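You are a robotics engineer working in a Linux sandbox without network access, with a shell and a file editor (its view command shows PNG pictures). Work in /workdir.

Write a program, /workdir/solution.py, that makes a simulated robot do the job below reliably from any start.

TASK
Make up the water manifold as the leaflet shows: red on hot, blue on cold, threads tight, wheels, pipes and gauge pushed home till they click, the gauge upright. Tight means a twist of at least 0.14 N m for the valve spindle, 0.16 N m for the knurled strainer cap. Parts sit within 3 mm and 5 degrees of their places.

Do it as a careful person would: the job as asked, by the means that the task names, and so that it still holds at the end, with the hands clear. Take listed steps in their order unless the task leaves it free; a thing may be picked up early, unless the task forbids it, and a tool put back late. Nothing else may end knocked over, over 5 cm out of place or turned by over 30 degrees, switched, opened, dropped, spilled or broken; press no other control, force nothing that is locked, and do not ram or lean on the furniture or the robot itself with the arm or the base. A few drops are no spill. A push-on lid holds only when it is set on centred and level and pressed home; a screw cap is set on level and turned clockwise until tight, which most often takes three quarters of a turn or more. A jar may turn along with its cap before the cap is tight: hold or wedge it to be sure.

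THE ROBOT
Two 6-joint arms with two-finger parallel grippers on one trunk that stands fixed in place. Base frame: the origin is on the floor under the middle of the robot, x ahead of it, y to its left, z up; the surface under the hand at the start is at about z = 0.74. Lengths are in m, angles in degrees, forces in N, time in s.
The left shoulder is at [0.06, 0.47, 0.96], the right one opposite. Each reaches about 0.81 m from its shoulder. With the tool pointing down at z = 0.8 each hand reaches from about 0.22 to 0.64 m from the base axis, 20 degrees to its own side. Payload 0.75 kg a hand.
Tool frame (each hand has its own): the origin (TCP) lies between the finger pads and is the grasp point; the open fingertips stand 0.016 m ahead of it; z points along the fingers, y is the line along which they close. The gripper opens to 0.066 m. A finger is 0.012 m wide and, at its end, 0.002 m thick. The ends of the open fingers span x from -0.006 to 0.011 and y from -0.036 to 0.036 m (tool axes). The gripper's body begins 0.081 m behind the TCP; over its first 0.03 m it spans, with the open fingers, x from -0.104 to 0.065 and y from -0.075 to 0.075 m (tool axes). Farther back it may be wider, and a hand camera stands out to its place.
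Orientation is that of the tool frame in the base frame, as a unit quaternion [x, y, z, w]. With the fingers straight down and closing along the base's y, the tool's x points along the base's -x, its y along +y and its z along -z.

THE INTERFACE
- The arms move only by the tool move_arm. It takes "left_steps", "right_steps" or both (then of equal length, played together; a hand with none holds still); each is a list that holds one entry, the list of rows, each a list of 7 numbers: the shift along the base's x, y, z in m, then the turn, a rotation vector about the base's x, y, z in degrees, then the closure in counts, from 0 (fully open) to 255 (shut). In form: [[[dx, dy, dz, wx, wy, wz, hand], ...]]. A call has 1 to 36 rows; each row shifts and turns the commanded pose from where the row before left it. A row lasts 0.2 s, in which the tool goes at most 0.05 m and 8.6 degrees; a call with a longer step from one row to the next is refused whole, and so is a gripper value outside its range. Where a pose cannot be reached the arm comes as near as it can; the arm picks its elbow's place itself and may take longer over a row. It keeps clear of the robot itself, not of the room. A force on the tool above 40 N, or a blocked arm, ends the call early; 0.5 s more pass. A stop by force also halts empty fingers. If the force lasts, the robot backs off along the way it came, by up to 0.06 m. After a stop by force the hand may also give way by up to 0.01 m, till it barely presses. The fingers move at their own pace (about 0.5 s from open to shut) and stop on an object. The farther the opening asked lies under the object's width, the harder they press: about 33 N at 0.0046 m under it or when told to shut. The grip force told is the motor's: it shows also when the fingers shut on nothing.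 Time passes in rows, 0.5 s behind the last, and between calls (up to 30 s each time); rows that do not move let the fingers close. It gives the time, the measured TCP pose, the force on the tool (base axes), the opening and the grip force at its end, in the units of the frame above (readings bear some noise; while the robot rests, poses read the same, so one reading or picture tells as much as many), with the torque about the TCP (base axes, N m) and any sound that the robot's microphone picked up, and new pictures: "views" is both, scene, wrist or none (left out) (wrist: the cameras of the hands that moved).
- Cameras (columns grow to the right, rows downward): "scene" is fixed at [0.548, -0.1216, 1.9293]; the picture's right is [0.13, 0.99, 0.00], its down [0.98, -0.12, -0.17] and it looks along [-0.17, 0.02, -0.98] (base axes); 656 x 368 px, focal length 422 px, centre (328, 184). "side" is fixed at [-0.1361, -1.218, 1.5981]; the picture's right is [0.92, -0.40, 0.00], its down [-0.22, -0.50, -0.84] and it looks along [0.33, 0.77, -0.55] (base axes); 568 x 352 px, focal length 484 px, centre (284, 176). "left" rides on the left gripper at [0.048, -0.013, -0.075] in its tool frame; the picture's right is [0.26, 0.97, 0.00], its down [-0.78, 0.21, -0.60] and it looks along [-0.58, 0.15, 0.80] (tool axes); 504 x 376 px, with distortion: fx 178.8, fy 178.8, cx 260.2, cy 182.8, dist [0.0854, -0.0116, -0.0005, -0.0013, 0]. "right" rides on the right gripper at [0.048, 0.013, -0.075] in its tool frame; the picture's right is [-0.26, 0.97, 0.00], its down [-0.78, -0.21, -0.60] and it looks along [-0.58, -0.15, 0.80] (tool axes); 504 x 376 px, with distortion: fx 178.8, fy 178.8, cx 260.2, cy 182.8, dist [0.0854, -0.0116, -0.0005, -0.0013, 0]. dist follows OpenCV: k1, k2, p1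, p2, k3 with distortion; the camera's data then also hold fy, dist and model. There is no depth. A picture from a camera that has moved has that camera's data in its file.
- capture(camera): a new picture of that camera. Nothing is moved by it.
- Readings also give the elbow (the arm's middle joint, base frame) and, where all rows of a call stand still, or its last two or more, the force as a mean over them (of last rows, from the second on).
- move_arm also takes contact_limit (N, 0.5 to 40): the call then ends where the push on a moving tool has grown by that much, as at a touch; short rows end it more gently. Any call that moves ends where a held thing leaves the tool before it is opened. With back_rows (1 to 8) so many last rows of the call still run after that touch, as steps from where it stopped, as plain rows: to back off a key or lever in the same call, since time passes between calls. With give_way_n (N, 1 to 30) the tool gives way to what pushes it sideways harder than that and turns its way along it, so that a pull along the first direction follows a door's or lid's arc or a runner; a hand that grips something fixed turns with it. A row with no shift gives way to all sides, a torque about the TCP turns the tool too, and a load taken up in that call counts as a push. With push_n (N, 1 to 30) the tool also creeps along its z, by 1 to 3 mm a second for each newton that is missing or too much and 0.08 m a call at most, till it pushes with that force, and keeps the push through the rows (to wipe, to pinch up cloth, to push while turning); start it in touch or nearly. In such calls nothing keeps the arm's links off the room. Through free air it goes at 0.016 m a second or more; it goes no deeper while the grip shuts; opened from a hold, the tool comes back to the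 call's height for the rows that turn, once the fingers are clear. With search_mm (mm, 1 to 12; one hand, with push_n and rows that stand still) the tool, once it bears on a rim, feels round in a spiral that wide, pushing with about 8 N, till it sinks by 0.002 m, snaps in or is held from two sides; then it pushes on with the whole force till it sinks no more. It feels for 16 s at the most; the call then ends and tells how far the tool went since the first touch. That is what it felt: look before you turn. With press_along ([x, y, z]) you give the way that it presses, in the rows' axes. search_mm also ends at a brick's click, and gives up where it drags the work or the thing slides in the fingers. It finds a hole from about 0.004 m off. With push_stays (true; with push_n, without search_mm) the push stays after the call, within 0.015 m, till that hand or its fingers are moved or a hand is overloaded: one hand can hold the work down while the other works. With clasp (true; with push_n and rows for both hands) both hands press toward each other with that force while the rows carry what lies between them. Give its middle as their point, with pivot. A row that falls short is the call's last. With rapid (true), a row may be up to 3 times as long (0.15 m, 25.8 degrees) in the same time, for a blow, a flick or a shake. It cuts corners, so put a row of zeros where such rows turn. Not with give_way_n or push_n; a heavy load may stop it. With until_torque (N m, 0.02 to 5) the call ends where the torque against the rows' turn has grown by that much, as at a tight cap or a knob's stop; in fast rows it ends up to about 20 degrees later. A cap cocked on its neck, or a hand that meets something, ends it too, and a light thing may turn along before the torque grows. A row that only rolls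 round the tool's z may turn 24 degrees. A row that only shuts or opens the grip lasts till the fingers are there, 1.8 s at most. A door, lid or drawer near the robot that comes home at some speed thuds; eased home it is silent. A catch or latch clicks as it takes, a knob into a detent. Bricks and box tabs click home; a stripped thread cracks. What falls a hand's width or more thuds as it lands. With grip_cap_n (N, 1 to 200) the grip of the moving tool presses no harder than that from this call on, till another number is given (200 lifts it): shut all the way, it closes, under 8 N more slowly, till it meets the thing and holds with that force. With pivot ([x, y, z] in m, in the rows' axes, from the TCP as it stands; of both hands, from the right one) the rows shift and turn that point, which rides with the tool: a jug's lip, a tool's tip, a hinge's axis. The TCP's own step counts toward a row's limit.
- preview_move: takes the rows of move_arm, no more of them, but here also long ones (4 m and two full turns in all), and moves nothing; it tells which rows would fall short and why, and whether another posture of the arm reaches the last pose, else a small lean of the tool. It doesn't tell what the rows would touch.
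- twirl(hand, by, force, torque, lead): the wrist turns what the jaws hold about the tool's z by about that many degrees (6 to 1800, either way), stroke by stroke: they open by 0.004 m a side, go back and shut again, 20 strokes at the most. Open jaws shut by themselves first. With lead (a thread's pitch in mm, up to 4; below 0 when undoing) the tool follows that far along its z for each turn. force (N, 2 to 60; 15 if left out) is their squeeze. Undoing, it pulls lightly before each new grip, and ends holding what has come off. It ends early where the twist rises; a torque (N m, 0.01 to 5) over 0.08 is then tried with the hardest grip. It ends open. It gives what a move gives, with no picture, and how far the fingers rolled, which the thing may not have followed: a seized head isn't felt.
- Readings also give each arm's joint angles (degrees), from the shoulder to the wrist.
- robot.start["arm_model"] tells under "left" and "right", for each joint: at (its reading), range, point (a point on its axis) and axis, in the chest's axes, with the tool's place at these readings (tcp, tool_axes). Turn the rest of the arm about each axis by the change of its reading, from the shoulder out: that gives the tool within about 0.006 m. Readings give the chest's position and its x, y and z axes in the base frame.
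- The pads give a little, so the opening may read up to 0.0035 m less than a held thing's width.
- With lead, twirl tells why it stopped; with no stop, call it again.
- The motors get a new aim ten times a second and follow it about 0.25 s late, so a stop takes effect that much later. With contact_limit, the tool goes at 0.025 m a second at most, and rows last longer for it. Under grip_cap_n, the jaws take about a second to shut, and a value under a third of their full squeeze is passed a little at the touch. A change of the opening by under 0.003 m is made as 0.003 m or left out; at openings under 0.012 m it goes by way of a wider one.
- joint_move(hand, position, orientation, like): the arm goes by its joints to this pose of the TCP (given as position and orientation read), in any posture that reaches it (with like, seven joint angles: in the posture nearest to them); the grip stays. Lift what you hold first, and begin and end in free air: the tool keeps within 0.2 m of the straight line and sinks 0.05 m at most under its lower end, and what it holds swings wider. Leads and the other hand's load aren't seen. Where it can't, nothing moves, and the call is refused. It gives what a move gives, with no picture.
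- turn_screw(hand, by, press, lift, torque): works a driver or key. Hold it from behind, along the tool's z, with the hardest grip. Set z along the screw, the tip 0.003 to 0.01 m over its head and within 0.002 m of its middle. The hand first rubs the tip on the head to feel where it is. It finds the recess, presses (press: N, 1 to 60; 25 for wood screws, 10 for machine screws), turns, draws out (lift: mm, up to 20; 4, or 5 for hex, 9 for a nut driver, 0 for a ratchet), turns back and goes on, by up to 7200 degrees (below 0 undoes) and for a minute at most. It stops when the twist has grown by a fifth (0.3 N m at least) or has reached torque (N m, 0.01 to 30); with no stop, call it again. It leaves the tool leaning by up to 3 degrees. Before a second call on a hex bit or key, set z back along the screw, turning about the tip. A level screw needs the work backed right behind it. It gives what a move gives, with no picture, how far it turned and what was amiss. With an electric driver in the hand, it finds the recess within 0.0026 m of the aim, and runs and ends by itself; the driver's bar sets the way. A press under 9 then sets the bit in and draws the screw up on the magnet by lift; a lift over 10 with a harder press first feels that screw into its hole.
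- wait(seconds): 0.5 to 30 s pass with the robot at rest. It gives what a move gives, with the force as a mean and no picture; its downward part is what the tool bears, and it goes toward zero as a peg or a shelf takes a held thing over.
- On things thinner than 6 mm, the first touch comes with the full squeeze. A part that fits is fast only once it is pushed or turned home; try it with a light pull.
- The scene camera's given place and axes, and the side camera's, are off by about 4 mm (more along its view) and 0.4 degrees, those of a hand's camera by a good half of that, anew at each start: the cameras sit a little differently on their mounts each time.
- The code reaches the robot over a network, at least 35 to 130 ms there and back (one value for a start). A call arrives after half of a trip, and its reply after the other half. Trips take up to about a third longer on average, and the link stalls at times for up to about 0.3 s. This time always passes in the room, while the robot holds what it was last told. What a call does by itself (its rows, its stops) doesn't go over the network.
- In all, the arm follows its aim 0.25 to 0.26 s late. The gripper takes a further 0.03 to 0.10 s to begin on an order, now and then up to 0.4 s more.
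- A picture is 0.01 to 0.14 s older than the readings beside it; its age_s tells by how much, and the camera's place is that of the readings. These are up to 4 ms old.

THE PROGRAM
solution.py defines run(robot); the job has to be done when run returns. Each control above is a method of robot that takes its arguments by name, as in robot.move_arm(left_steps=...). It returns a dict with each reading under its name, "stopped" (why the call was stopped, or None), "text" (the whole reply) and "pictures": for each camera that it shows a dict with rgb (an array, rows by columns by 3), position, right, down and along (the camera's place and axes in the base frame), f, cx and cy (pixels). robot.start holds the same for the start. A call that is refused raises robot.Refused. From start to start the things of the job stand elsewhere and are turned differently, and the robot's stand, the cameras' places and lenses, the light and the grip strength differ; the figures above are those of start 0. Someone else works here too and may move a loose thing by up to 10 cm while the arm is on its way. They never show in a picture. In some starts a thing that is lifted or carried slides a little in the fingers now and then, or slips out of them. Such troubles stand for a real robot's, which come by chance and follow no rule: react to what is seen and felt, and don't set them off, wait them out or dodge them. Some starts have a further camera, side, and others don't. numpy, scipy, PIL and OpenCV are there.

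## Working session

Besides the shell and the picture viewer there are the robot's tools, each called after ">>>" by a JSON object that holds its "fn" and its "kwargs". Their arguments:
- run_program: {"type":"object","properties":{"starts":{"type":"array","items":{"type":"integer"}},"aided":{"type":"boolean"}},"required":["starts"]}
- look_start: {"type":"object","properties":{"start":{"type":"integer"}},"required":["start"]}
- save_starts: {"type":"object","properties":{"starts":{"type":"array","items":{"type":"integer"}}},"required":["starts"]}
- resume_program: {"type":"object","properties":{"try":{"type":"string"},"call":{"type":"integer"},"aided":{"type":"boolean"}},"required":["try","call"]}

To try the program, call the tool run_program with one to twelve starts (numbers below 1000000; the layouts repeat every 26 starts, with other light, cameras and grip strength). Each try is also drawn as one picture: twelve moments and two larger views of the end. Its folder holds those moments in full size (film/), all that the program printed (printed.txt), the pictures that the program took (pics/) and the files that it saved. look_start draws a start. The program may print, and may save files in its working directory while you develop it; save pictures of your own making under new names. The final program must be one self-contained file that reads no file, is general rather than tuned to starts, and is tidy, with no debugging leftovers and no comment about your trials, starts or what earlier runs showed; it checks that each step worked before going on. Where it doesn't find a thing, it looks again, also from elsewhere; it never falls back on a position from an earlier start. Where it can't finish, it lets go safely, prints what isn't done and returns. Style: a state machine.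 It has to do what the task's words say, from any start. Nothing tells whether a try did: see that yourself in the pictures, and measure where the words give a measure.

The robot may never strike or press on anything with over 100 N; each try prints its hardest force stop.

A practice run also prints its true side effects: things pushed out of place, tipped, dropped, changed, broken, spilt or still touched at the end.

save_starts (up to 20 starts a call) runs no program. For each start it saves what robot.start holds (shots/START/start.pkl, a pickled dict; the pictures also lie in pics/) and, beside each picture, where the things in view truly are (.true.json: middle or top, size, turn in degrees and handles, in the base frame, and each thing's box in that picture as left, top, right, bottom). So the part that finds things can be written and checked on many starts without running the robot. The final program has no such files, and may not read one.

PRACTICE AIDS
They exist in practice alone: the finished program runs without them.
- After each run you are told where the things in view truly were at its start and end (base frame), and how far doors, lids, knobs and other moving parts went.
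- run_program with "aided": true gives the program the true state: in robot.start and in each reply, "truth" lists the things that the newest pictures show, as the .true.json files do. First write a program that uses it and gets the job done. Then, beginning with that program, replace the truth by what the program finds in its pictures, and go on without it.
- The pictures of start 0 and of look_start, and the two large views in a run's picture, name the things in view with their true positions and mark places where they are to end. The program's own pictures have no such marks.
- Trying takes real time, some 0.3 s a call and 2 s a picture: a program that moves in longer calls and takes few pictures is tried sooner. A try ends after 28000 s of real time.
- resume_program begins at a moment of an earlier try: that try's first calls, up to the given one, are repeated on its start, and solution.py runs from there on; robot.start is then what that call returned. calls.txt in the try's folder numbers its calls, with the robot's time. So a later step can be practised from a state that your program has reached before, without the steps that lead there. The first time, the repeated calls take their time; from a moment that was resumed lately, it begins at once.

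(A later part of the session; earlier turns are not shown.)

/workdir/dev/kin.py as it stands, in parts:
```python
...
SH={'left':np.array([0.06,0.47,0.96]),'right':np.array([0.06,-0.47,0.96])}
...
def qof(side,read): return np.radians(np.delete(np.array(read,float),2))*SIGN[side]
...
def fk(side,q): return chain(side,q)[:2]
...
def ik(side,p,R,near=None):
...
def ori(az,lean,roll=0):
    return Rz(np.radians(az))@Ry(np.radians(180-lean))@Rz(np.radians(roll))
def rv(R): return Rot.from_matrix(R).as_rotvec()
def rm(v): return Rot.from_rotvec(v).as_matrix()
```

```bash
cd /workdir/dev; cat > ../solution.py <<'E'
import sys; sys.path.insert(0,'/workdir/dev')
from kin import *
import pickle, time
np.set_printoptions(precision=2,suppress=True,linewidth=200)
def run(robot):
    side='right'; log=[]; st=dict(p=None,R=None,g=255)
    def note(tag,r,show=True):
        log.append(dict(tag=tag,p=st['p'].copy(),R=st['R'].copy(),r={k:v for k,v in r.items() if k!='pictures'}))
        q=qof(side,r[side+'_joint angles']); qc=ik(side,st['p'],st['R'],q)
        if show: print(tag,'t',r['t'],'pos',np.round(np.array(r[side+'_position'])*1000,1),'dp',(r[side+'_position']-st['p'])*1000,'e',np.degrees(q-qc) if qc is not None else None,r.get(side+'_mean force',r[side+'_ft_force']),r[side+'_ft_torque'],r['stopped'])
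        return r
    def jm(p,R):
        st['p']=np.array(p,float); st['R']=R
        return note('jm',robot.joint_move(hand=side,position=list(map(float,p)),orientation=[float(x) for x in Rot.from_matrix(R).as_quat()]))
    def mv(tag,d,n=1,hold=2,w=(0,0,0),**k):
        d=np.array(d)/1000; rows=[[float(x) for x in np.r_[d/n,np.array(w)/n]]+[st['g']]]*n+[[0]*6+[st['g']]]*hold
        st['p']=st['p']+d; st['R']=rm(np.radians(w))@st['R']
        return note(tag,robot.move_arm(**{side+'_steps':[rows]},**k))
    r=jm([0.57,-0.38,0.86],ori(10,35)); print(r['text'])
    mv('close',[0,0,0],hold=4)
    for i in range(3): note('wait',robot.wait(seconds=2))
    for i in range(6): mv('up5',[0,0,5])
    for i in range(10): mv('dn5',[0,0,-5])
    for i in range(4): note('wait',robot.wait(seconds=1))
    note('wait',robot.wait(seconds=10)); note('wait',robot.wait(seconds=10))
    for i in range(4): mv('y2',[0,2,0])
    for i in range(4): mv('-y2',[0,-2,0])
    mv('dn',[0,0,-40],4,hold=0)
    for i in range(3): note('wait',robot.wait(seconds=0.5))
    for i in range(14): mv('dn5',[0,0,-5])
    mv('up',[0,0,90],5); mv('dn',[0,0,-30],3)
    r=mv('contact',[0,0,-70],14,contact_limit=8); print(r['text'])
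    note('wait',robot.wait(seconds=1))
    mv('up',[0,0,60],5); mv('dn',[0,0,-30],3)
    jm([0.57,-0.38,0.80],ori(10,35)); mv('dn',[0,0,-35],3)
    r=mv('push',[0,0,0],10,push_n=10,press_along=[0,0,-1]); print(r['text'])
    note('wait',robot.wait(seconds=1))
    mv('up',[0,0,60],5); mv('dn',[0,0,-30],3)
    jm([0.57,-0.38,0.90],ori(10,35))
    rng=np.random.default_rng(1)
    q=ik(side,st['p'],st['R']); n=0
    while n<40:
        az=rng.uniform(-20,70); D=rng.uniform(0.3,0.72); p=SH[side]+[D*np.cos(np.radians(az)),D*np.sin(np.radians(az)),0]; p[2]=rng.uniform(0.9,0.96)
        R=ori(az+rng.uniform(-40,40),rng.uniform(-20,45),rng.uniform(-40,40)); q=ik(side,p,R)
        if q is None or q[2]<0.6 or abs(q[3])>1.4 or q[4]<0.3 or p[0]>0.6: continue
        jm(p,R); n+=1
        for k in range(2):
            dq=np.radians(rng.choice([-1,1],6)*[2,3.5,2.5,3,3,3]) if k==0 else -dq
            q=q+dq; p2,R2=fk(side,q)
            mv('dq',(p2-st['p'])*1000,3,hold=3,w=np.degrees(rv(R2@st['R'].T))); log[-1]['d']=np.sign(dq)
    pickle.dump(log,open('log.pkl','wb'))
E
```

```text
(no output)
```

>>> {"fn": "run_program", "kwargs": {"starts": [0]}}

```text
start 0: the program ran to its end; ended at 330 s after 186 calls; force stops 1, the hardest at 40 N; side effects: none; picture: runs/006_start0/film.png
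truly, at the start (base frame, m): mesh strainer middle [0.333, -0.505, 0.787], turned -75.0 degrees; valve spindle middle [0.387, -0.593, 0.752], turned -112.0 degrees; red handwheel middle [0.399, 0.068, 0.751], turned 72.0 degrees; red pipe tail middle [0.337, 0.187, 0.754], turned -90.0 degrees; valve spindle middle [0.333, -0.313, 0.752], turned -141.0 degrees; red handwheel middle [0.605, 0.26, 0.751], turned -49.0 degrees; red pipe tail middle [0.337, 0.281, 0.754], turned -90.0 degrees; valve spindle middle [0.345, -0.228, 0.752], turned 23.0 degrees; blue handwheel middle [0.608, -0.023, 0.751], turned -150.0 degrees; blue pipe tail middle [0.337, 0.137, 0.754], turned -90.0 degrees; valve spindle middle [0.401, -0.144, 0.752], turned 178.0 degrees; blue handwheel middle [0.424, -0.002, 0.751], turned 32.0 degrees; blue pipe tail middle [0.337, 0.235, 0.754], turned -90.0 degrees; knurled strainer cap middle [0.433, -0.487, 0.773], turned -116.0 degrees; pressure gauge middle [0.281, -0.08, 0.763], turned 68.0 degrees
truly, at the end (base frame, m): mesh strainer middle [0.333, -0.505, 0.787], turned -75.0 degrees; valve spindle middle [0.387, -0.593, 0.752], turned -112.0 degrees; red handwheel middle [0.399, 0.068, 0.751], turned 72.0 degrees; red pipe tail middle [0.337, 0.187, 0.754], turned -90.0 degrees; valve spindle middle [0.333, -0.313, 0.752], turned -141.0 degrees; red handwheel middle [0.605, 0.26, 0.751], turned -49.0 degrees; red pipe tail middle [0.337, 0.281, 0.754], turned -90.0 degrees; valve spindle middle [0.345, -0.228, 0.752], turned 23.0 degrees; blue handwheel middle [0.608, -0.023, 0.751], turned -150.0 degrees; blue pipe tail middle [0.337, 0.137, 0.754], turned -90.0 degrees; valve spindle middle [0.401, -0.144, 0.752], turned 178.0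 degrees; blue handwheel middle [0.424, -0.002, 0.751], turned 32.0 degrees; blue pipe tail middle [0.337, 0.235, 0.754], turned -90.0 degrees; knurled strainer cap middle [0.433, -0.487, 0.773], turned -116.0 degrees; pressure gauge middle [0.281, -0.08, 0.763], turned 68.0 degrees; leaflet middle [0.776, -0.118, 0.873], turned -94.0 degrees
 0.14] None
dq t 299.4 pos [544.2 -65.6 902.5] dp [ -2.39  -0.42 -34.25] e [ 0.08  3.24 -0.13  0.08  0.19  0.12] [15.28, 10.54, -1.94] [0.2, -0.18, -0.12] None
dq t 301.1 pos [538.3 -37.2 911.7] dp [-3.   -3.87 -9.75] e [-0.02  0.34  0.67 -0.32  0.69 -0.08] [-14.92, -11.1, -0.67] [-0.21, 0.17, 0.13] None
jm t 303.4 pos [ 388.7 -236.7  892. ] dp [ -2.11  -0.5  -14.03] e [ 0.04  2.14 -0.34  0.15  0.55 -0.13] [8.8, 7.1, -1.0] [-0.15, 0.27, 0.0] None
dq t 305.2 pos [ 363.4 -248.   867.3] dp [0.87 0.64 1.04] e [ 0.04  0.04 -0.24 -0.15  0.15  0.37] [0.95, -0.3, 2.76] [0.21, -0.2, -0.06] None
dq t 307.0 pos [ 384.4 -241.4  888.9] dp [ -6.41  -5.2  -17.13] e [-0.06  1.74  0.76  0.05  0.35 -0.33] [0.67, 0.7, -5.15] [-0.14, 0.26, -0.01] None
jm t 309.1 pos [355.3 -78.6 909.8] dp [-1.47 -6.03 -6.59] e [-0.07  0.16  0.67  0.22  0.51 -0.07] [-4.2, -7.7, 2.7] [-0.25, 0.03, -0.19] None
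dq t 310.9 pos [335.1 -71.  874.7] dp [ 1.3  -1.97 -1.54] e [-0.17  0.16 -0.03  0.22  0.31  0.03] [0.32, 1.82, 4.03] [-0.22, -0.01, -0.21] None
dq t 312.6 pos [352.1 -77.2 891.9] dp [ -4.67  -4.63 -24.49] e [ 0.03  2.16  0.97  0.12 -0.59 -0.17] [0.16, -0.13, -6.6] [0.21, -0.04, 0.16] None
jm t 314.6 pos [ 492.  -473.2  927.1] dp [-3.26  0.53 -5.4 ] e [ 0.11  0.2   0.77 -0.07 -0.29 -0.07] [-10.4, 0.4, -2.1] [-0.06, -0.28, 0.01] None
dq t 316.4 pos [ 491.8 -449.8  929.6] dp [ -1.88  -0.73 -17.38] e [ 0.01  2.3  -0.13 -0.37  0.41  0.53] [11.93, 0.12, -0.51] [-0.06, 0.23, 0.01] None
dq t 318.2 pos [ 491.8 -471.8  927.7] dp [-3.46  1.93 -4.8 ] e [ 0.21  0.1   0.77  0.13 -0.09  0.03] [-11.02, 0.22, -1.98] [0.04, -0.3, 0.03] None
jm t 320.6 pos [ 440.  -547.7  947.6] dp [ -0.07   1.32 -11.9 ] e [ 0.17  1.83 -0.29 -0.48  0.55  0.56] [10.2, -2.6, 0.6] [0.1, 0.25, 0.16] None
dq t 322.4 pos [ 448.2 -575.   948.4] dp [-4.69  2.95 -5.41] e [ 0.07 -0.07  0.81 -0.08  0.35  0.46] [-7.7, 2.84, -0.01] [0.22, 0.18, 0.02] None
dq t 324.2 pos [ 439.7 -550.3  947.5] dp [ -0.37  -1.28 -12.  ] e [-0.13  1.73  0.01 -0.28  0.05 -0.14] [9.02, -3.65, -2.49] [-0.12, -0.22, -0.12] None
jm t 326.3 pos [ 368.1 -176.5  925.7] dp [-2.19 -3.46 -5.11] e [-0.21  0.02  0.96  0.17 -0.28 -0.39] [-6.7, -7.2, -2.0] [0.21, -0.17, 0.02] None
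dq t 328.1 pos [ 366.8 -169.2  948.9] dp [ -2.11  -2.3  -21.09] e [-0.01  2.42  0.56  0.17  0.12  0.01] [0.23, -0.07, -6.06] [0.23, -0.18, -0.02] None
dq t 329.9 pos [ 368.8 -173.6  929.8] dp [-1.49 -0.56 -1.01] e [ 0.09  0.02  0.16 -0.13  0.12 -0.29] [0.83, 1.25, 4.36] [-0.24, 0.11, 0.03] None
```

```bash
cd /workdir; ls; ls dev runs; cat solution.py; cat dev/kin.py
```

```text
dev
pics
runs
shots
solution.py
start0
v
dev:
G1.pkl
G2.pkl
G3.pkl
__pycache__
ba.py
ba2.py
ba3.py
edge.py
fr.py
kc.py
kin.py
mani.py
util.py
views.pkl
views2.pkl
views3.pkl

runs:
003_start13
004_start0
005_start0
006_start0
import sys; sys.path.insert(0,'/workdir/dev')
from kin import *
import pickle, time
np.set_printoptions(precision=2,suppress=True,linewidth=200)
def run(robot):
    side='right'; log=[]; st=dict(p=None,R=None,g=255)
    def note(tag,r,show=True):
        log.append(dict(tag=tag,p=st['p'].copy(),R=st['R'].copy(),r={k:v for k,v in r.items() if k!='pictures'}))
        q=qof(side,r[side+'_joint angles']); qc=ik(side,st['p'],st['R'],q)
        if show: print(tag,'t',r['t'],'pos',np.round(np.array(r[side+'_position'])*1000,1),'dp',(r[side+'_position']-st['p'])*1000,'e',np.degrees(q-qc) if qc is not None else None,r.get(side+'_mean force',r[side+'_ft_force']),r[side+'_ft_torque'],r['stopped'])
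        return r
    def jm(p,R):
        st['p']=np.array(p,float); st['R']=R
        return note('jm',robot.joint_move(hand=side,position=list(map(float,p)),orientation=[float(x) for x in Rot.from_matrix(R).as_quat()]))
    def mv(tag,d,n=1,hold=2,w=(0,0,0),**k):
        d=np.array(d)/1000; rows=[[float(x) for x in np.r_[d/n,np.array(w)/n]]+[st['g']]]*n+[[0]*6+[st['g']]]*hold
        st['p']=st['p']+d; st['R']=rm(np.radians(w))@st['R']
        return note(tag,robot.move_arm(**{side+'_steps':[rows]},**k))
    r=jm([0.57,-0.38,0.86],ori(10,35)); print(r['text'])
    mv('close',[0,0,0],hold=4)
    for i in range(3): note('wait',robot.wait(seconds=2))
    for i in range(6): mv('up5',[0,0,5])
    for i in range(10): mv('dn5',[0,0,-5])
    for i in range(4): note('wait',robot.wait(seconds=1))
    note('wait',robot.wait(seconds=10)); note('wait',robot.wait(seconds=10))
    for i in range(4): mv('y2',[0,2,0])
    for i in range(4): mv('-y2',[0,-2,0])
    mv('dn',[0,0,-40],4,hold=0)
    for i in range(3): note('wait',robot.wait(seconds=0.5))
    for i in range(14): mv('dn5',[0,0,-5])
    mv('up',[0,0,90],5); mv('dn',[0,0,-30],3)
    r=mv('contact',[0,0,-70],14,contact_limit=8); print(r['text'])
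    note('wait',robot.wait(seconds=1))
    mv('up',[0,0,60],5); mv('dn',[0,0,-30],3)
    jm([0.57,-0.38,0.80],ori(10,35)); mv('dn',[0,0,-35],3)
    r=mv('push',[0,0,0],10,push_n=10,press_along=[0,0,-1]); print(r['text'])
    note('wait',robot.wait(seconds=1))
    mv('up',[0,0,60],5); mv('dn',[0,0,-30],3)
    jm([0.57,-0.38,0.90],ori(10,35))
    rng=np.random.default_rng(1)
    q=ik(side,st['p'],st['R']); n=0
    while n<40:
        az=rng.uniform(-20,70); D=rng.uniform(0.3,0.72); p=SH[side]+[D*np.cos(np.radians(az)),D*np.sin(np.radians(az)),0]; p[2]=rng.uniform(0.9,0.96)
        R=ori(az+rng.uniform(-40,40),rng.uniform(-20,45),rng.uniform(-40,40)); q=ik(side,p,R)
        if q is None or q[2]<0.6 or abs(q[3])>1.4 or q[4]<0.3 or p[0]>0.6: continue
        jm(p,R); n+=1
        for k in range(2):
            dq=np.radians(rng.choice([-1,1],6)*[2,3.5,2.5,3,3,3]) if k==0 else -dq
            q=q+dq; p2,R2=fk(side,q)
            mv('dq',(p2-st['p'])*1000,3,hold=3,w=np.degrees(rv(R2@st['R'].T))); log[-1]['d']=np.sign(dq)
    pickle.dump(log,open('log.pkl','wb'))
import numpy as np
from scipy.spatial.transform import Rotation as Rot
SH={'left':np.array([0.06,0.47,0.96]),'right':np.array([0.06,-0.47,0.96])}
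SIGN={'left':np.array([-1,1,1,-1,1,-1.]),'right':np.ones(6)}
LO=np.radians([-175,-104,2,-175,-105,-175]); HI=np.radians([175,70,178,175,126,175])
UP=np.array([0.05955,0,0.3]); FORE=0.3; HAND=0.1997
def Rz(a): c,s=np.cos(a),np.sin(a); return np.array([[c,-s,0],[s,c,0],[0,0,1]])
def Ry(a): c,s=np.cos(a),np.sin(a); return np.array([[c,0,s],[0,1,0],[-s,0,c]])
def Rx(a): c,s=np.cos(a),np.sin(a); return np.array([[1,0,0],[0,c,-s],[0,s,c]])
def qof(side,read): return np.radians(np.delete(np.array(read,float),2))*SIGN[side]
def chain(side,q):
    R1=Rz(q[0]); R2=R1@Ry(q[1]); e=SH[side]+R2@UP; R3=R2@Ry(q[2]); w=e+R3[:,2]*FORE
    R4=R3@Rz(q[3]); R5=R4@Ry(q[4]); R6=R5@Rz(q[5]); p=w+R6[:,2]*HAND
    axes=np.array([R1[:,2],R2[:,1],R3[:,1],R4[:,2],R5[:,1],R6[:,2]]); pts=np.array([SH[side],SH[side],e,w,w,w])
    return p,R6,axes,pts
def fk(side,q): return chain(side,q)[:2]
def jac(side,q):
    p,R,a,o=chain(side,q); return np.vstack([np.cross(a,p-o).T,a.T])
def wrap(a): return (a+np.pi)%(2*np.pi)-np.pi
def ik(side,p,R,near=None):
    w=np.array(p)-R[:,2]*HAND-SH[side]; q1=np.arctan2(w[1],w[0]); r=np.hypot(w[0],w[1]); d=np.hypot(r,w[2])
    L=np.linalg.norm(UP); off=np.arctan2(UP[0],UP[2])
    c=(d*d-L*L-FORE**2)/(2*L*FORE)
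    if c>1: return None
    e=np.arccos(c); q2=np.arctan2(r,w[2])-np.arctan2(FORE*np.sin(e),L+FORE*np.cos(e))-off; q3=e+off
    M=(Rz(q1)@Ry(q2+q3)).T@R
    q5=np.arccos(np.clip(M[2,2],-1,1)); q4=np.arctan2(M[1,2],M[0,2]); q6=np.arctan2(M[2,1],-M[2,0])
    sols=[np.array([q1,q2,q3,q4,q5,q6]),np.array([q1,q2,q3,wrap(q4+np.pi),-q5,wrap(q6+np.pi)])]
    sols=[s for s in sols if (s>LO).all() and (s<HI).all()]
    if not sols: return None
    if near is None: near=np.zeros(6)
    return min(sols,key=lambda s:np.abs(s-near)[3:].sum())
def ori(az,lean,roll=0):
    return Rz(np.radians(az))@Ry(np.radians(180-lean))@Rz(np.radians(roll))
def rv(R): return Rot.from_matrix(R).as_rotvec()
def rm(v): return Rot.from_rotvec(v).as_matrix()
```

```bash
cd /workdir; head -c 14000 runs/006*/printed.txt
```

```text
jm t 2.4 pos [ 568.9 -378.4  858.2] dp [-1.1  1.6 -1.8] e [ 0.19  0.21 -0.29 -0.28  0.68  0.77] [2.3, 0.2, 4.2] [-0.01, 0.28, -0.06] None
t: 2.4
left_position: [0.362, 0.2099, 1.0564]
left_orientation: [0.001, 1.0, 0.004, -0.004]
left_ft_force: [-0.3, 0.6, 0.4]
left_ft_torque: [0.03, 0.09, 0.02]
left_opening: 0.066
left_grasp_force: 0.1
left_joint angles: [40.8, 8.1, 0.0, 80.5, 0.0, 92.1, 40.6]
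left_elbow: [0.1368, 0.4039, 1.2488]
right_position: [0.5689, -0.3784, 0.8582]
right_orientation: [-0.081, 0.952, 0.027, 0.294]
right_ft_force: [2.3, 0.2, 4.2]
right_ft_torque: [-0.01, 0.28, -0.06]
right_opening: 0.066
right_grasp_force: 0.0
right_joint angles: [10.2, 23.0, 0.0, 106.2, -0.3, 16.4, 0.8]
right_elbow: [0.229, -0.439, 1.213]
chest position: [-0.0, 0.0001, 0.9599]
chest axes: [[1.0, 0.0, 0.0], [0.0, 1.0, 0.0], [0.0, 0.0, 1.0]]
close t 4.2 pos [ 568.5 -379.3  856.8] dp [-1.5  0.7 -3.2] e [ 0.19  0.31 -0.09 -0.48  0.48  0.57] [2.23, 0.47, 4.04] [0.03, 0.26, -0.02] None
wait t 6.8 pos [ 568.1 -379.5  856.4] dp [-1.9  0.5 -3.6] e [ 0.19  0.31  0.01 -0.48  0.38  0.57] [1.42, 0.12, 4.12] [0.01, 0.23, -0.03] None
wait t 9.3 pos [ 567.6 -379.4  855.4] dp [-2.4  0.6 -4.6] e [ 0.19  0.31  0.11 -0.48  0.38  0.57] [0.55, 0.03, 3.37] [0.02, 0.24, 0.01] None
wait t 11.9 pos [ 567.4 -379.6  855.1] dp [-2.6  0.4 -4.9] e [ 0.09  0.41  0.11 -0.48  0.38  0.57] [-0.29, -0.21, 3.04] [0.01, 0.19, -0.03] None
up5 t 13.1 pos [ 565.9 -380.2  854.1] dp [ -4.1  -0.2 -10.9] e [ 0.09  1.    0.32 -0.68  0.08  0.77] [-3.5, -1.19, -0.39] [0.08, -0.27, 0.03] None
up5 t 14.3 pos [ 564.2 -380.7  853. ] dp [ -5.8  -0.7 -17. ] e [ 0.09  1.58  0.54 -0.68 -0.02  0.77] [-1.65, -0.34, -2.94] [0.06, -0.26, 0.02] None
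up5 t 15.5 pos [ 562.2 -380.9  852.2] dp [ -7.8  -0.9 -22.8] e [ 0.09  2.05  0.68 -0.58 -0.03  0.57] [-2.24, 0.23, -5.54] [0.03, -0.3, 0.0] None
up5 t 16.7 pos [ 562.1 -380.8  854.3] dp [ -7.9  -0.8 -25.7] e [ 0.09  2.41  0.54 -0.48  0.16  0.57] [-1.03, 0.28, -7.13] [0.04, -0.26, 0.03] None
up5 t 17.9 pos [ 562.9 -381.   859. ] dp [ -7.1  -1.  -26. ] e [ 0.09  2.55  0.5  -0.48  0.14  0.58] [-0.68, 0.52, -7.22] [0.04, -0.26, 0.01] None
up5 t 19.1 pos [ 562.5 -381.   863.6] dp [ -7.5  -1.  -26.4] e [ 0.09  2.49  0.59 -0.48  0.12  0.58] [-0.62, 0.12, -7.14] [0.03, -0.27, 0.0] None
dn5 t 20.2 pos [ 563.5 -380.8  864.7] dp [ -6.5  -0.8 -20.3] e [ 0.09  1.95  0.2  -0.48  0.74  0.58] [-0.96, 0.93, -3.18] [-0.07, 0.29, 0.04] None
dn5 t 21.4 pos [ 566.5 -380.3  866.6] dp [ -3.5  -0.3 -13.4] e [ 0.09  1.41 -0.06 -0.48  0.56  0.57] [3.68, 0.79, -0.15] [-0.05, 0.3, 0.03] None
dn5 t 22.6 pos [ 568.  -379.8  867.5] dp [-2.   0.2 -7.5] e [ 0.09  0.85 -0.12 -0.48  0.57  0.47] [5.17, 0.99, 2.26] [-0.04, 0.31, 0.0] None
dn5 t 23.8 pos [ 569.3 -379.7  867.6] dp [-0.7  0.3 -2.4] e [ 0.09  0.28 -0.16 -0.38  0.48  0.47] [1.79, 0.65, 4.15] [-0.04, 0.29, -0.02] None
dn5 t 25.0 pos [ 569.1 -379.7  863.2] dp [-0.9  0.3 -1.8] e [ 0.09  0.2  -0.18 -0.48  0.58  0.47] [2.15, 0.17, 4.8] [0.01, 0.32, -0.04] None
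dn5 t 26.2 pos [ 568.9 -379.9  857.7] dp [-1.1  0.1 -2.3] e [ 0.09  0.21 -0.19 -0.48  0.48  0.47] [2.15, -0.1, 4.87] [0.0, 0.3, -0.02] None
dn5 t 27.4 pos [ 569.4 -379.7  852.6] dp [-0.6  0.3 -2.4] e [ 0.09  0.31 -0.18 -0.48  0.57  0.57] [1.58, -0.03, 4.32] [-0.08, 0.28, -0.03] None
dn5 t 28.6 pos [ 569.2 -379.8  847.7] dp [-0.8  0.2 -2.3] e [ 0.09  0.3  -0.15 -0.58  0.46  0.57] [2.18, 0.32, 4.36] [-0.04, 0.33, -0.02] None
dn5 t 29.7 pos [ 569.3 -379.6  842.3] dp [-0.7  0.4 -2.7] e [ 0.09  0.28 -0.21 -0.57  0.44  0.57] [2.4, 0.06, 4.51] [-0.03, 0.33, -0.03] None
dn5 t 30.9 pos [ 569.1 -379.8  838. ] dp [-0.9  0.2 -2. ] e [ 0.09  0.25 -0.16 -0.57  0.61  0.67] [2.26, 0.06, 4.44] [-0.04, 0.32, -0.06] None
wait t 32.5 pos [ 568.6 -380.   837.5] dp [-1.4  0.  -2.5] e [ 0.09  0.25 -0.16 -0.57  0.61  0.67] [2.05, -0.04, 4.48] [-0.04, 0.28, -0.05] None
wait t 34.1 pos [ 568.3 -380.1  837.1] dp [-1.7 -0.1 -2.9] e [ 0.09  0.25 -0.06 -0.67  0.61  0.67] [1.08, 0.07, 4.1] [-0.03, 0.2, 0.0] None
wait t 35.7 pos [ 568.1 -380.1  836.6] dp [-1.9 -0.1 -3.4] e [ 0.09  0.25 -0.06 -0.57  0.51  0.67] [0.2, 0.13, 3.86] [-0.09, 0.28, -0.02] None
wait t 37.3 pos [ 567.9 -380.2  836.2] dp [-2.1 -0.2 -3.8] e [ 0.09  0.35 -0.06 -0.57  0.51  0.67] [0.24, 0.16, 3.67] [-0.03, 0.23, 0.03] None
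wait t 47.9 pos [ 567.3 -380.6  834.2] dp [-2.7 -0.6 -5.8] e [ 0.09  0.45  0.14 -0.57  0.41  0.67] [-0.86, -0.02, 3.12] [-0.04, 0.12, -0.02] None
wait t 58.4 pos [ 566.8 -380.8  833.1] dp [-3.2 -0.8 -6.9] e [ 0.09  0.55  0.14 -0.57  0.41  0.67] [-1.44, -0.2, 2.22] [-0.05, 0.07, 0.0] None
y2 t 59.6 pos [ 566.6 -379.8  833.2] dp [-3.4 -1.8 -6.8] e [-0.09  0.5   0.23 -0.54  0.37  0.52] [-1.49, -0.79, 1.47] [0.06, -0.13, -0.03] None
y2 t 60.8 pos [ 566.3 -377.9  832.9] dp [-3.7 -1.9 -7.1] e [-0.07  0.55  0.32 -0.51  0.33  0.48] [-2.89, -1.58, 0.99] [0.06, -0.17, -0.05] None
y2 t 62.0 pos [ 566.2 -376.2  832.7] dp [-3.8 -2.2 -7.3] e [-0.15  0.5   0.42 -0.49  0.28  0.45] [-6.16, -1.93, 1.55] [0.07, -0.13, -0.04] None
y2 t 63.2 pos [ 566.2 -373.8  833.2] dp [-3.8 -1.8 -6.8] e [-0.13  0.44  0.41 -0.58  0.22  0.53] [-7.82, -2.2, 1.43] [0.11, -0.22, -0.02] None
-y2 t 64.4 pos [ 566.3 -373.7  833.2] dp [-3.7  0.3 -6.8] e [ 0.15  0.5   0.32 -0.69  0.28  0.85] [-3.95, -0.26, 1.59] [-0.03, -0.05, 0.04] None
-y2 t 65.6 pos [ 566.3 -375.5  833.3] dp [-3.7  0.5 -6.7] e [ 0.23  0.55  0.22 -0.81  0.33  0.88] [-1.5, 0.5, 1.49] [-0.05, 0.01, 0.05] None
-y2 t 66.7 pos [ 566.5 -376.9  832.9] dp [-3.5  1.1 -7.1] e [ 0.31  0.6   0.13 -1.14  0.37  1.32] [0.82, 1.39, 2.0] [-0.09, 0.19, 0.03] None
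-y2 t 67.9 pos [ 566.9 -379.4  832.5] dp [-3.1  0.6 -7.5] e [ 0.19  0.65  0.04 -0.77  0.41  0.87] [0.95, 0.94, 1.3] [-0.04, 0.03, -0.01] None
dn t 69.3 pos [ 568.2 -379.3  797.7] dp [-1.8  0.7 -2.3] e [ 0.19  0.18 -0.15 -1.45  0.77  1.54] [0.7, -0.5, 4.8] [-0.03, 0.32, -0.09] None
wait t 70.4 pos [ 568.4 -379.3  797.2] dp [-1.6  0.7 -2.8] e [ 0.19  0.28 -0.05 -1.55  0.57  1.64] [1.37, -0.38, 4.25] [-0.04, 0.31, -0.08] None
wait t 71.5 pos [ 568.2 -379.4  796.8] dp [-1.8  0.6 -3.2] e [ 0.19  0.28 -0.05 -1.55  0.57  1.64] [0.82, -0.22, 4.2] [-0.02, 0.27, 0.01] None
wait t 72.6 pos [ 568.  -379.4  796.5] dp [-2.   0.6 -3.5] e [ 0.19  0.28 -0.05 -1.55  0.47  1.64] [0.7, -0.45, 3.88] [-0.01, 0.29, -0.01] None
dn5 t 73.8 pos [ 567.7 -379.6  791.3] dp [-2.3  0.4 -3.7] e [ 0.19  0.27 -0.06 -1.44  0.59  1.53] [-1.71, -0.59, 4.31] [-0.01, 0.3, -0.06] None
dn5 t 74.9 pos [ 567.5 -379.4  786.3] dp [-2.5  0.6 -3.7] e [ 0.19  0.25 -0.04 -1.54  0.69  1.63] [-0.99, -0.27, 3.99] [-0.02, 0.28, -0.09] None
dn5 t 76.1 pos [ 567.1 -379.5  781.1] dp [-2.9  0.5 -3.9] e [ 0.19  0.33  0.09 -1.83  0.49  1.82] [-0.8, -0.67, 4.22] [-0.07, 0.3, -0.06] None
dn5 t 77.3 pos [ 566.8 -379.6  776. ] dp [-3.2  0.4 -4. ] e [ 0.19  0.3   0.13 -2.11  0.57  2.1 ] [-1.14, -0.46, 4.1] [-0.03, 0.3, -0.03] None
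dn5 t 78.5 pos [ 566.1 -379.8  770.2] dp [-3.9  0.2 -4.8] e [ 0.19  0.36  0.19 -2.09  0.55  2.08] [-3.32, -0.9, 4.55] [-0.02, 0.29, -0.04] None
dn5 t 79.7 pos [ 567.3 -379.4  768.8] dp [-2.7  0.6 -1.2] e [ 0.19 -0.08  0.16 -2.46  0.52  2.56] [-7.54, -1.58, 9.17] [0.4, 0.4, 0.26] None
dn5 t 80.9 pos [ 569.1 -379.   768.8] dp [-0.9  1.   3.8] e [ 0.19 -0.63  0.25 -3.01  0.48  3.41] [-11.08, -2.68, 15.21] [0.85, 0.49, 0.49] None
dn5 t 82.0 pos [ 571.  -378.3  769. ] dp [1.  1.7 9. ] e [ 0.19 -1.19  0.26 -3.31  0.43  3.9 ] [-16.66, -3.45, 20.41] [1.27, 0.57, 0.77] None
dn5 t 83.2 pos [ 572.7 -377.7  769.3] dp [ 2.7  2.3 14.3] e [ 0.19 -1.86  0.28 -3.66  0.47  4.35] [-17.75, -4.06, 24.27] [1.52, 0.63, 0.93] None
dn5 t 84.4 pos [ 574.5 -377.1  769.1] dp [ 4.5  2.9 19.1] e [ 0.19 -2.32  0.32 -8.14  0.3   9.23] [-20.35, -4.15, 28.05] [1.69, 0.7, 1.11] None
dn5 t 85.7 pos [ 577.1 -376.6  769.7] dp [ 7.1  3.4 24.7] e [ 0.19 -2.9   0.37 -4.36  0.13  5.86] [-22.25, -4.73, 32.0] [-0.04, 0.33, 0.02] stopped in row 3 (right hand): the force on the tool passed its limit at 40 N (the readings are from after the stop); the commanded pose is now the measured one
dn5 t 86.9 pos [ 578.6 -376.7  770.7] dp [ 8.6  3.3 30.7] e [ 0.19 -3.68  0.54 -4.15  0.04  5.24] [-0.13, -0.47, 4.39] [-0.02, 0.3, 0.16] None
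dn5 t 88.1 pos [ 579.5 -376.9  770.6] dp [ 9.5  3.1 35.6] e [ 0.09 -4.37  0.73 -3.77  0.14  4.77] [-7.12, -2.49, 10.59] [0.65, 0.42, 0.71] None
dn5 t 89.3 pos [ 581.1 -377.3  770.9] dp [11.1  2.7 40.9] e [ 0.09 -5.06  0.93 -3.03  0.13  3.82] [-14.35, -4.45, 18.03] [1.33, 0.49, 1.35] None
up t 91.3 pos [ 572.3 -378.3  827.7] dp [2.3 1.7 7.7] e [ 0.09 -0.77 -0.18  0.24  0.15  1.06] [0.75, -0.48, -6.95] [0.06, -0.25, -0.04] None
dn t 92.9 pos [ 579.4 -376.5  822.7] dp [ 9.4  3.5 32.7] e [ 0.19 -3.55 -0.24  0.26  0.39  1.13] [2.21, -0.07, 4.09] [-0.01, 0.31, -0.04] None
contact t 96.0 pos [ 576.3 -376.5  769.1] dp [ 6.3  3.5 49.1] e [ 0.29 -6.95  1.68 -0.39  2.68  2.58] [-5.0, -1.7, 2.5] [0.63, 0.01, 0.2] stopped in row 13 (right hand): the force on the tool changed by as much as was asked; the commanded pose now lies on the row's line, as far along as the tool got
t: 96.0
left_position: [0.3621, 0.2096, 1.056]
left_orientation: [0.001, 1.0, 0.005, -0.003]
left_ft_force: [0.5, -0.3, -1.4]
left_ft_torque: [-0.02, -0.04, 0.0]
left_opening: 0.066
left_grasp_force: 0.1
left_joint angles: [40.8, 8.1, 0.0, 80.5, -0.1, 92.1, 40.7]
left_elbow: [0.1368, 0.4039, 1.2489]
right_position: [0.5763, -0.3765, 0.7691]
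right_orientation: [-0.066, 0.944, 0.036, 0.321]
right_ft_force: [-5.0, -1.7, 2.5]
right_ft_torque: [0.63, 0.01, 0.2]
right_opening: 0.0
right_grasp_force: 0.1
right_joint angles: [10.3, 35.8, 0.0, 107.6, -0.3, -1.0, 2.5]
right_elbow: [0.2797, -0.43, 1.168]
right joints allow a turn about the tool's z of: [340.0, -350.0]
chest position: [-0.0001, 0.0001, 0.9599]
chest axes: [[1.0, 0.0, 0.0002], [0.0, 1.0, -0.0001], [-0.0002, 0.0001, 1.0]]
stops so far: 1, the hardest at 40 N
stopped in row 13 (right hand): the force on the tool changed by as much as was asked; the commanded pose now lies on the row's line, as far along as the tool got
wait t 97.6 pos [ 575.9 -376.4  768.9] dp [ 5.9  3.6 48.9] e [ 0.29 -6.95  1.48 -0.29  3.38  2.48] [-4.87, -1.12, 1.95] [0.29, -0.16, 0.0] None
up t 99.6 pos [ 573.  -377.9  815.2] dp [ 3.   2.1 35.2] e [ 0.19 -4.6  -0.37  0.59  4.27  0.7 ] [1.97, 1.26, -6.83] [0.0, -0.28, 0.04] None
dn t 101.2 pos [ 579.2 -376.7  807.7] dp [ 9.2  3.3 57.7] e [ 0.19 -7.42  0.32 -2.34  4.4   3.73] [-0.4, 0.65, 4.45] [-0.06, 0.31, 0.02] None
jm t 102.0 pos [ 570.5 -378.3  799.6] dp [ 0.5  1.7 -0.4] e [ 0.09  0.18 -0.15  1.45  0.07 -1.66] [0.9, 1.4, 2.1] [0.01, -0.24, 0.03] None
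dn t 103.6 pos [ 569.1 -378.8  768.8] dp [-0.9  1.2  3.8] e [ 0.09 -0.63  0.15  4.09  0.58 -3.89] [-7.61, -1.26, 12.69] [0.72, 0.46, 0.55] None
push t 106.6 pos [ 569.6 -378.7  768.9] dp [-0.4  1.3  3.9] e [ 0.09 -0.63  0.15  4.19  0.48 -3.89] [-9.11, -1.99, 13.99] [0.83, 0.38, 0.55] None
t: 106.6
left_position: [0.3623, 0.2098, 1.056]
left_orientation: [0.001, 1.0, 0.005, -0.003]
left_ft_force: [0.2, 0.0, 0.2]
left_mean force: [-0.03, 0.01, -0.08]
left_ft_torque: [-0.03, 0.03, -0.03]
left_opening: 0.066
left_grasp_force: 0.1
left_joint angles: [40.8, 8.1, 0.0, 80.5, -0.1, 92.1, 40.7]
left_elbow: [0.1368, 0.4039, 1.2489]
right_position: [0.5696, -0.3787, 0.7689]
right_orientation: [-0.082, 0.95, 0.029, 0.299]
right_ft_force: [-9.9, -2.7, 13.4]
right_mean force: [-9.11, -1.99, 13.99]
right_ft_torque: [0.83, 0.38, 0.55]
right_opening: 0.0
right_grasp_force: 0.1
right_joint angles: [10.1, 35.1, 0.0, 107.6, 4.0, 2.3, -3.7]
right_elbow: [0.2779, -0.4311, 1.1711]
right joints allow a turn about the tool's z of: [200.0, -210.0]
chest position: [-0.0003, 0.0002, 0.9599]
chest axes: [[1.0, 0.0, 0.0003], [0.0, 1.0, -0.0001], [-0.0003, 0.0001, 1.0]]
stops so far: 1, the hardest at 40 N
wait t 108.2 pos [ 569.7 -378.7  768.8] dp [-0.3  1.3  3.8] e [ 0.09 -0.53  0.05  4.19  0.48 -3.89] [-9.97, -2.16, 14.26] [0.81, 0.35, 0.56] None
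up t 110.2 pos [ 562.8 -379.9  802.2] dp [ -7.2   0.1 -22.8] e [ 0.09  2.4   0.2   1.13 -0.1  -1.24] [6.51, 1.83, -6.91] [0.02, -0.32, 0.0] None
dn t 111.7 pos [ 567.9 -379.3  792.2] dp [-2.1  0.7 -2.8] e [-0.01  0.17  0.04  2.16  0.49 -2.37] [0.78, 0.95, 4.12] [-0.1, 0.29, 0.03] None
jm t 112.8 pos [ 563.2 -380.3  873.4] dp [ -6.8  -0.3 -26.6] e [-0.01  2.43  0.71  0.72 -0.14 -0.92] [-0.7, -1.2, -6.9] [0.09, -0.24, -0.02] None
jm t 114.7 pos [332.3 -91.2 909.4] dp [ -1.76  -5.32 -23.58] e [-0.32  2.33  0.79  0.53 -0.2  -0.52] [1.4, 0.0, -6.3] [0.22, 0.01, 0.11] None
dq t 116.4 pos [319.7 -58.4 953.6] dp [ -0.56  -4.99 -24.1 ] e [-0.12  2.23  0.69  0.13  0.5  -0.02] [0.12, 0.39, -5.32] [-0.26, 0.02, -0.06] None
dq t 118.2 pos [332.6 -84.2 932.4] dp [-1.46  1.68 -0.58] e [ 0.18  0.13 -0.01  0.33 -0.2  -0.22] [0.39, 0.78, 3.14] [0.28, -0.01, 0.07] None
jm t 119.8 pos [ 393.4 -343.2  911.8] dp [  0.36   0.19 -12.39] e [ 0.13  2.01 -0.03 -0.15 -0.39 -0.2 ] [10.5, 4.5, -2.6] [0.04, -0.27, 0.0] None
dq t 121.6 pos [ 419.8 -356.3  941.8] dp [ -4.39  -0.01 -17.69] e [ 0.23  2.31  0.47 -0.15  0.41 -0.  ] [1.09, 0.53, -4.46] [-0.06, 0.28, -0.01] None
dq t 123.4 pos [ 393.8 -343.8  924.8] dp [ 0.76 -0.41  0.61] e [-0.07 -0.29  0.27 -0.05 -0.49  0.1 ] [0.74, -0.03, 2.9] [-0.03, -0.22, 0.0] None
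jm t 124.8 pos [ 371.6 -316.2  926.8] dp [ -0.58  -1.48 -10.61] e [-0.14  1.88 -0.26 -0.17  0.57  0.26] [9.5, 2.5, -0.8] [-0.13, 0.25, 0.07] None
dq t 126.6 pos [ 353.1 -324.1  932.7] dp [ -0.45   0.31 -10.06] e [ 0.16  1.68  0.04 -0.27 -0.23  0.16] [8.82, 4.18, -1.84] [0.01, -0.19, -0.02] None
dq t 128.3 pos [ 367.2 -317.8  933. ] dp [-4.98 -3.08 -4.41] e [-0.24 -0.12  0.84  0.03  0.27 -0.34] [-7.08, -3.85, -0.2] [-0.03, 0.27, 0.05] None
jm t 130.0 pos [ 519.3 -249.4  937.6] dp [-3.77 -3.8  -7.58] e [-0.21  0.13  0.78  0.42  0.26 -0.58] [-8.5, -5.4, 0.0] [-0.02, 0.12, -0.1] None
dq t 131.8 pos [ 502.1 -250.6  898.3] dp [ 0.54  0.53 -1.75] e [-0.01  0.13  0.08  0.02 -0.44  0.12] [0.93, 0.09, 2.85] [0.22, -0.14, 0.14] None
dq t 133.6 pos [ 517.
```

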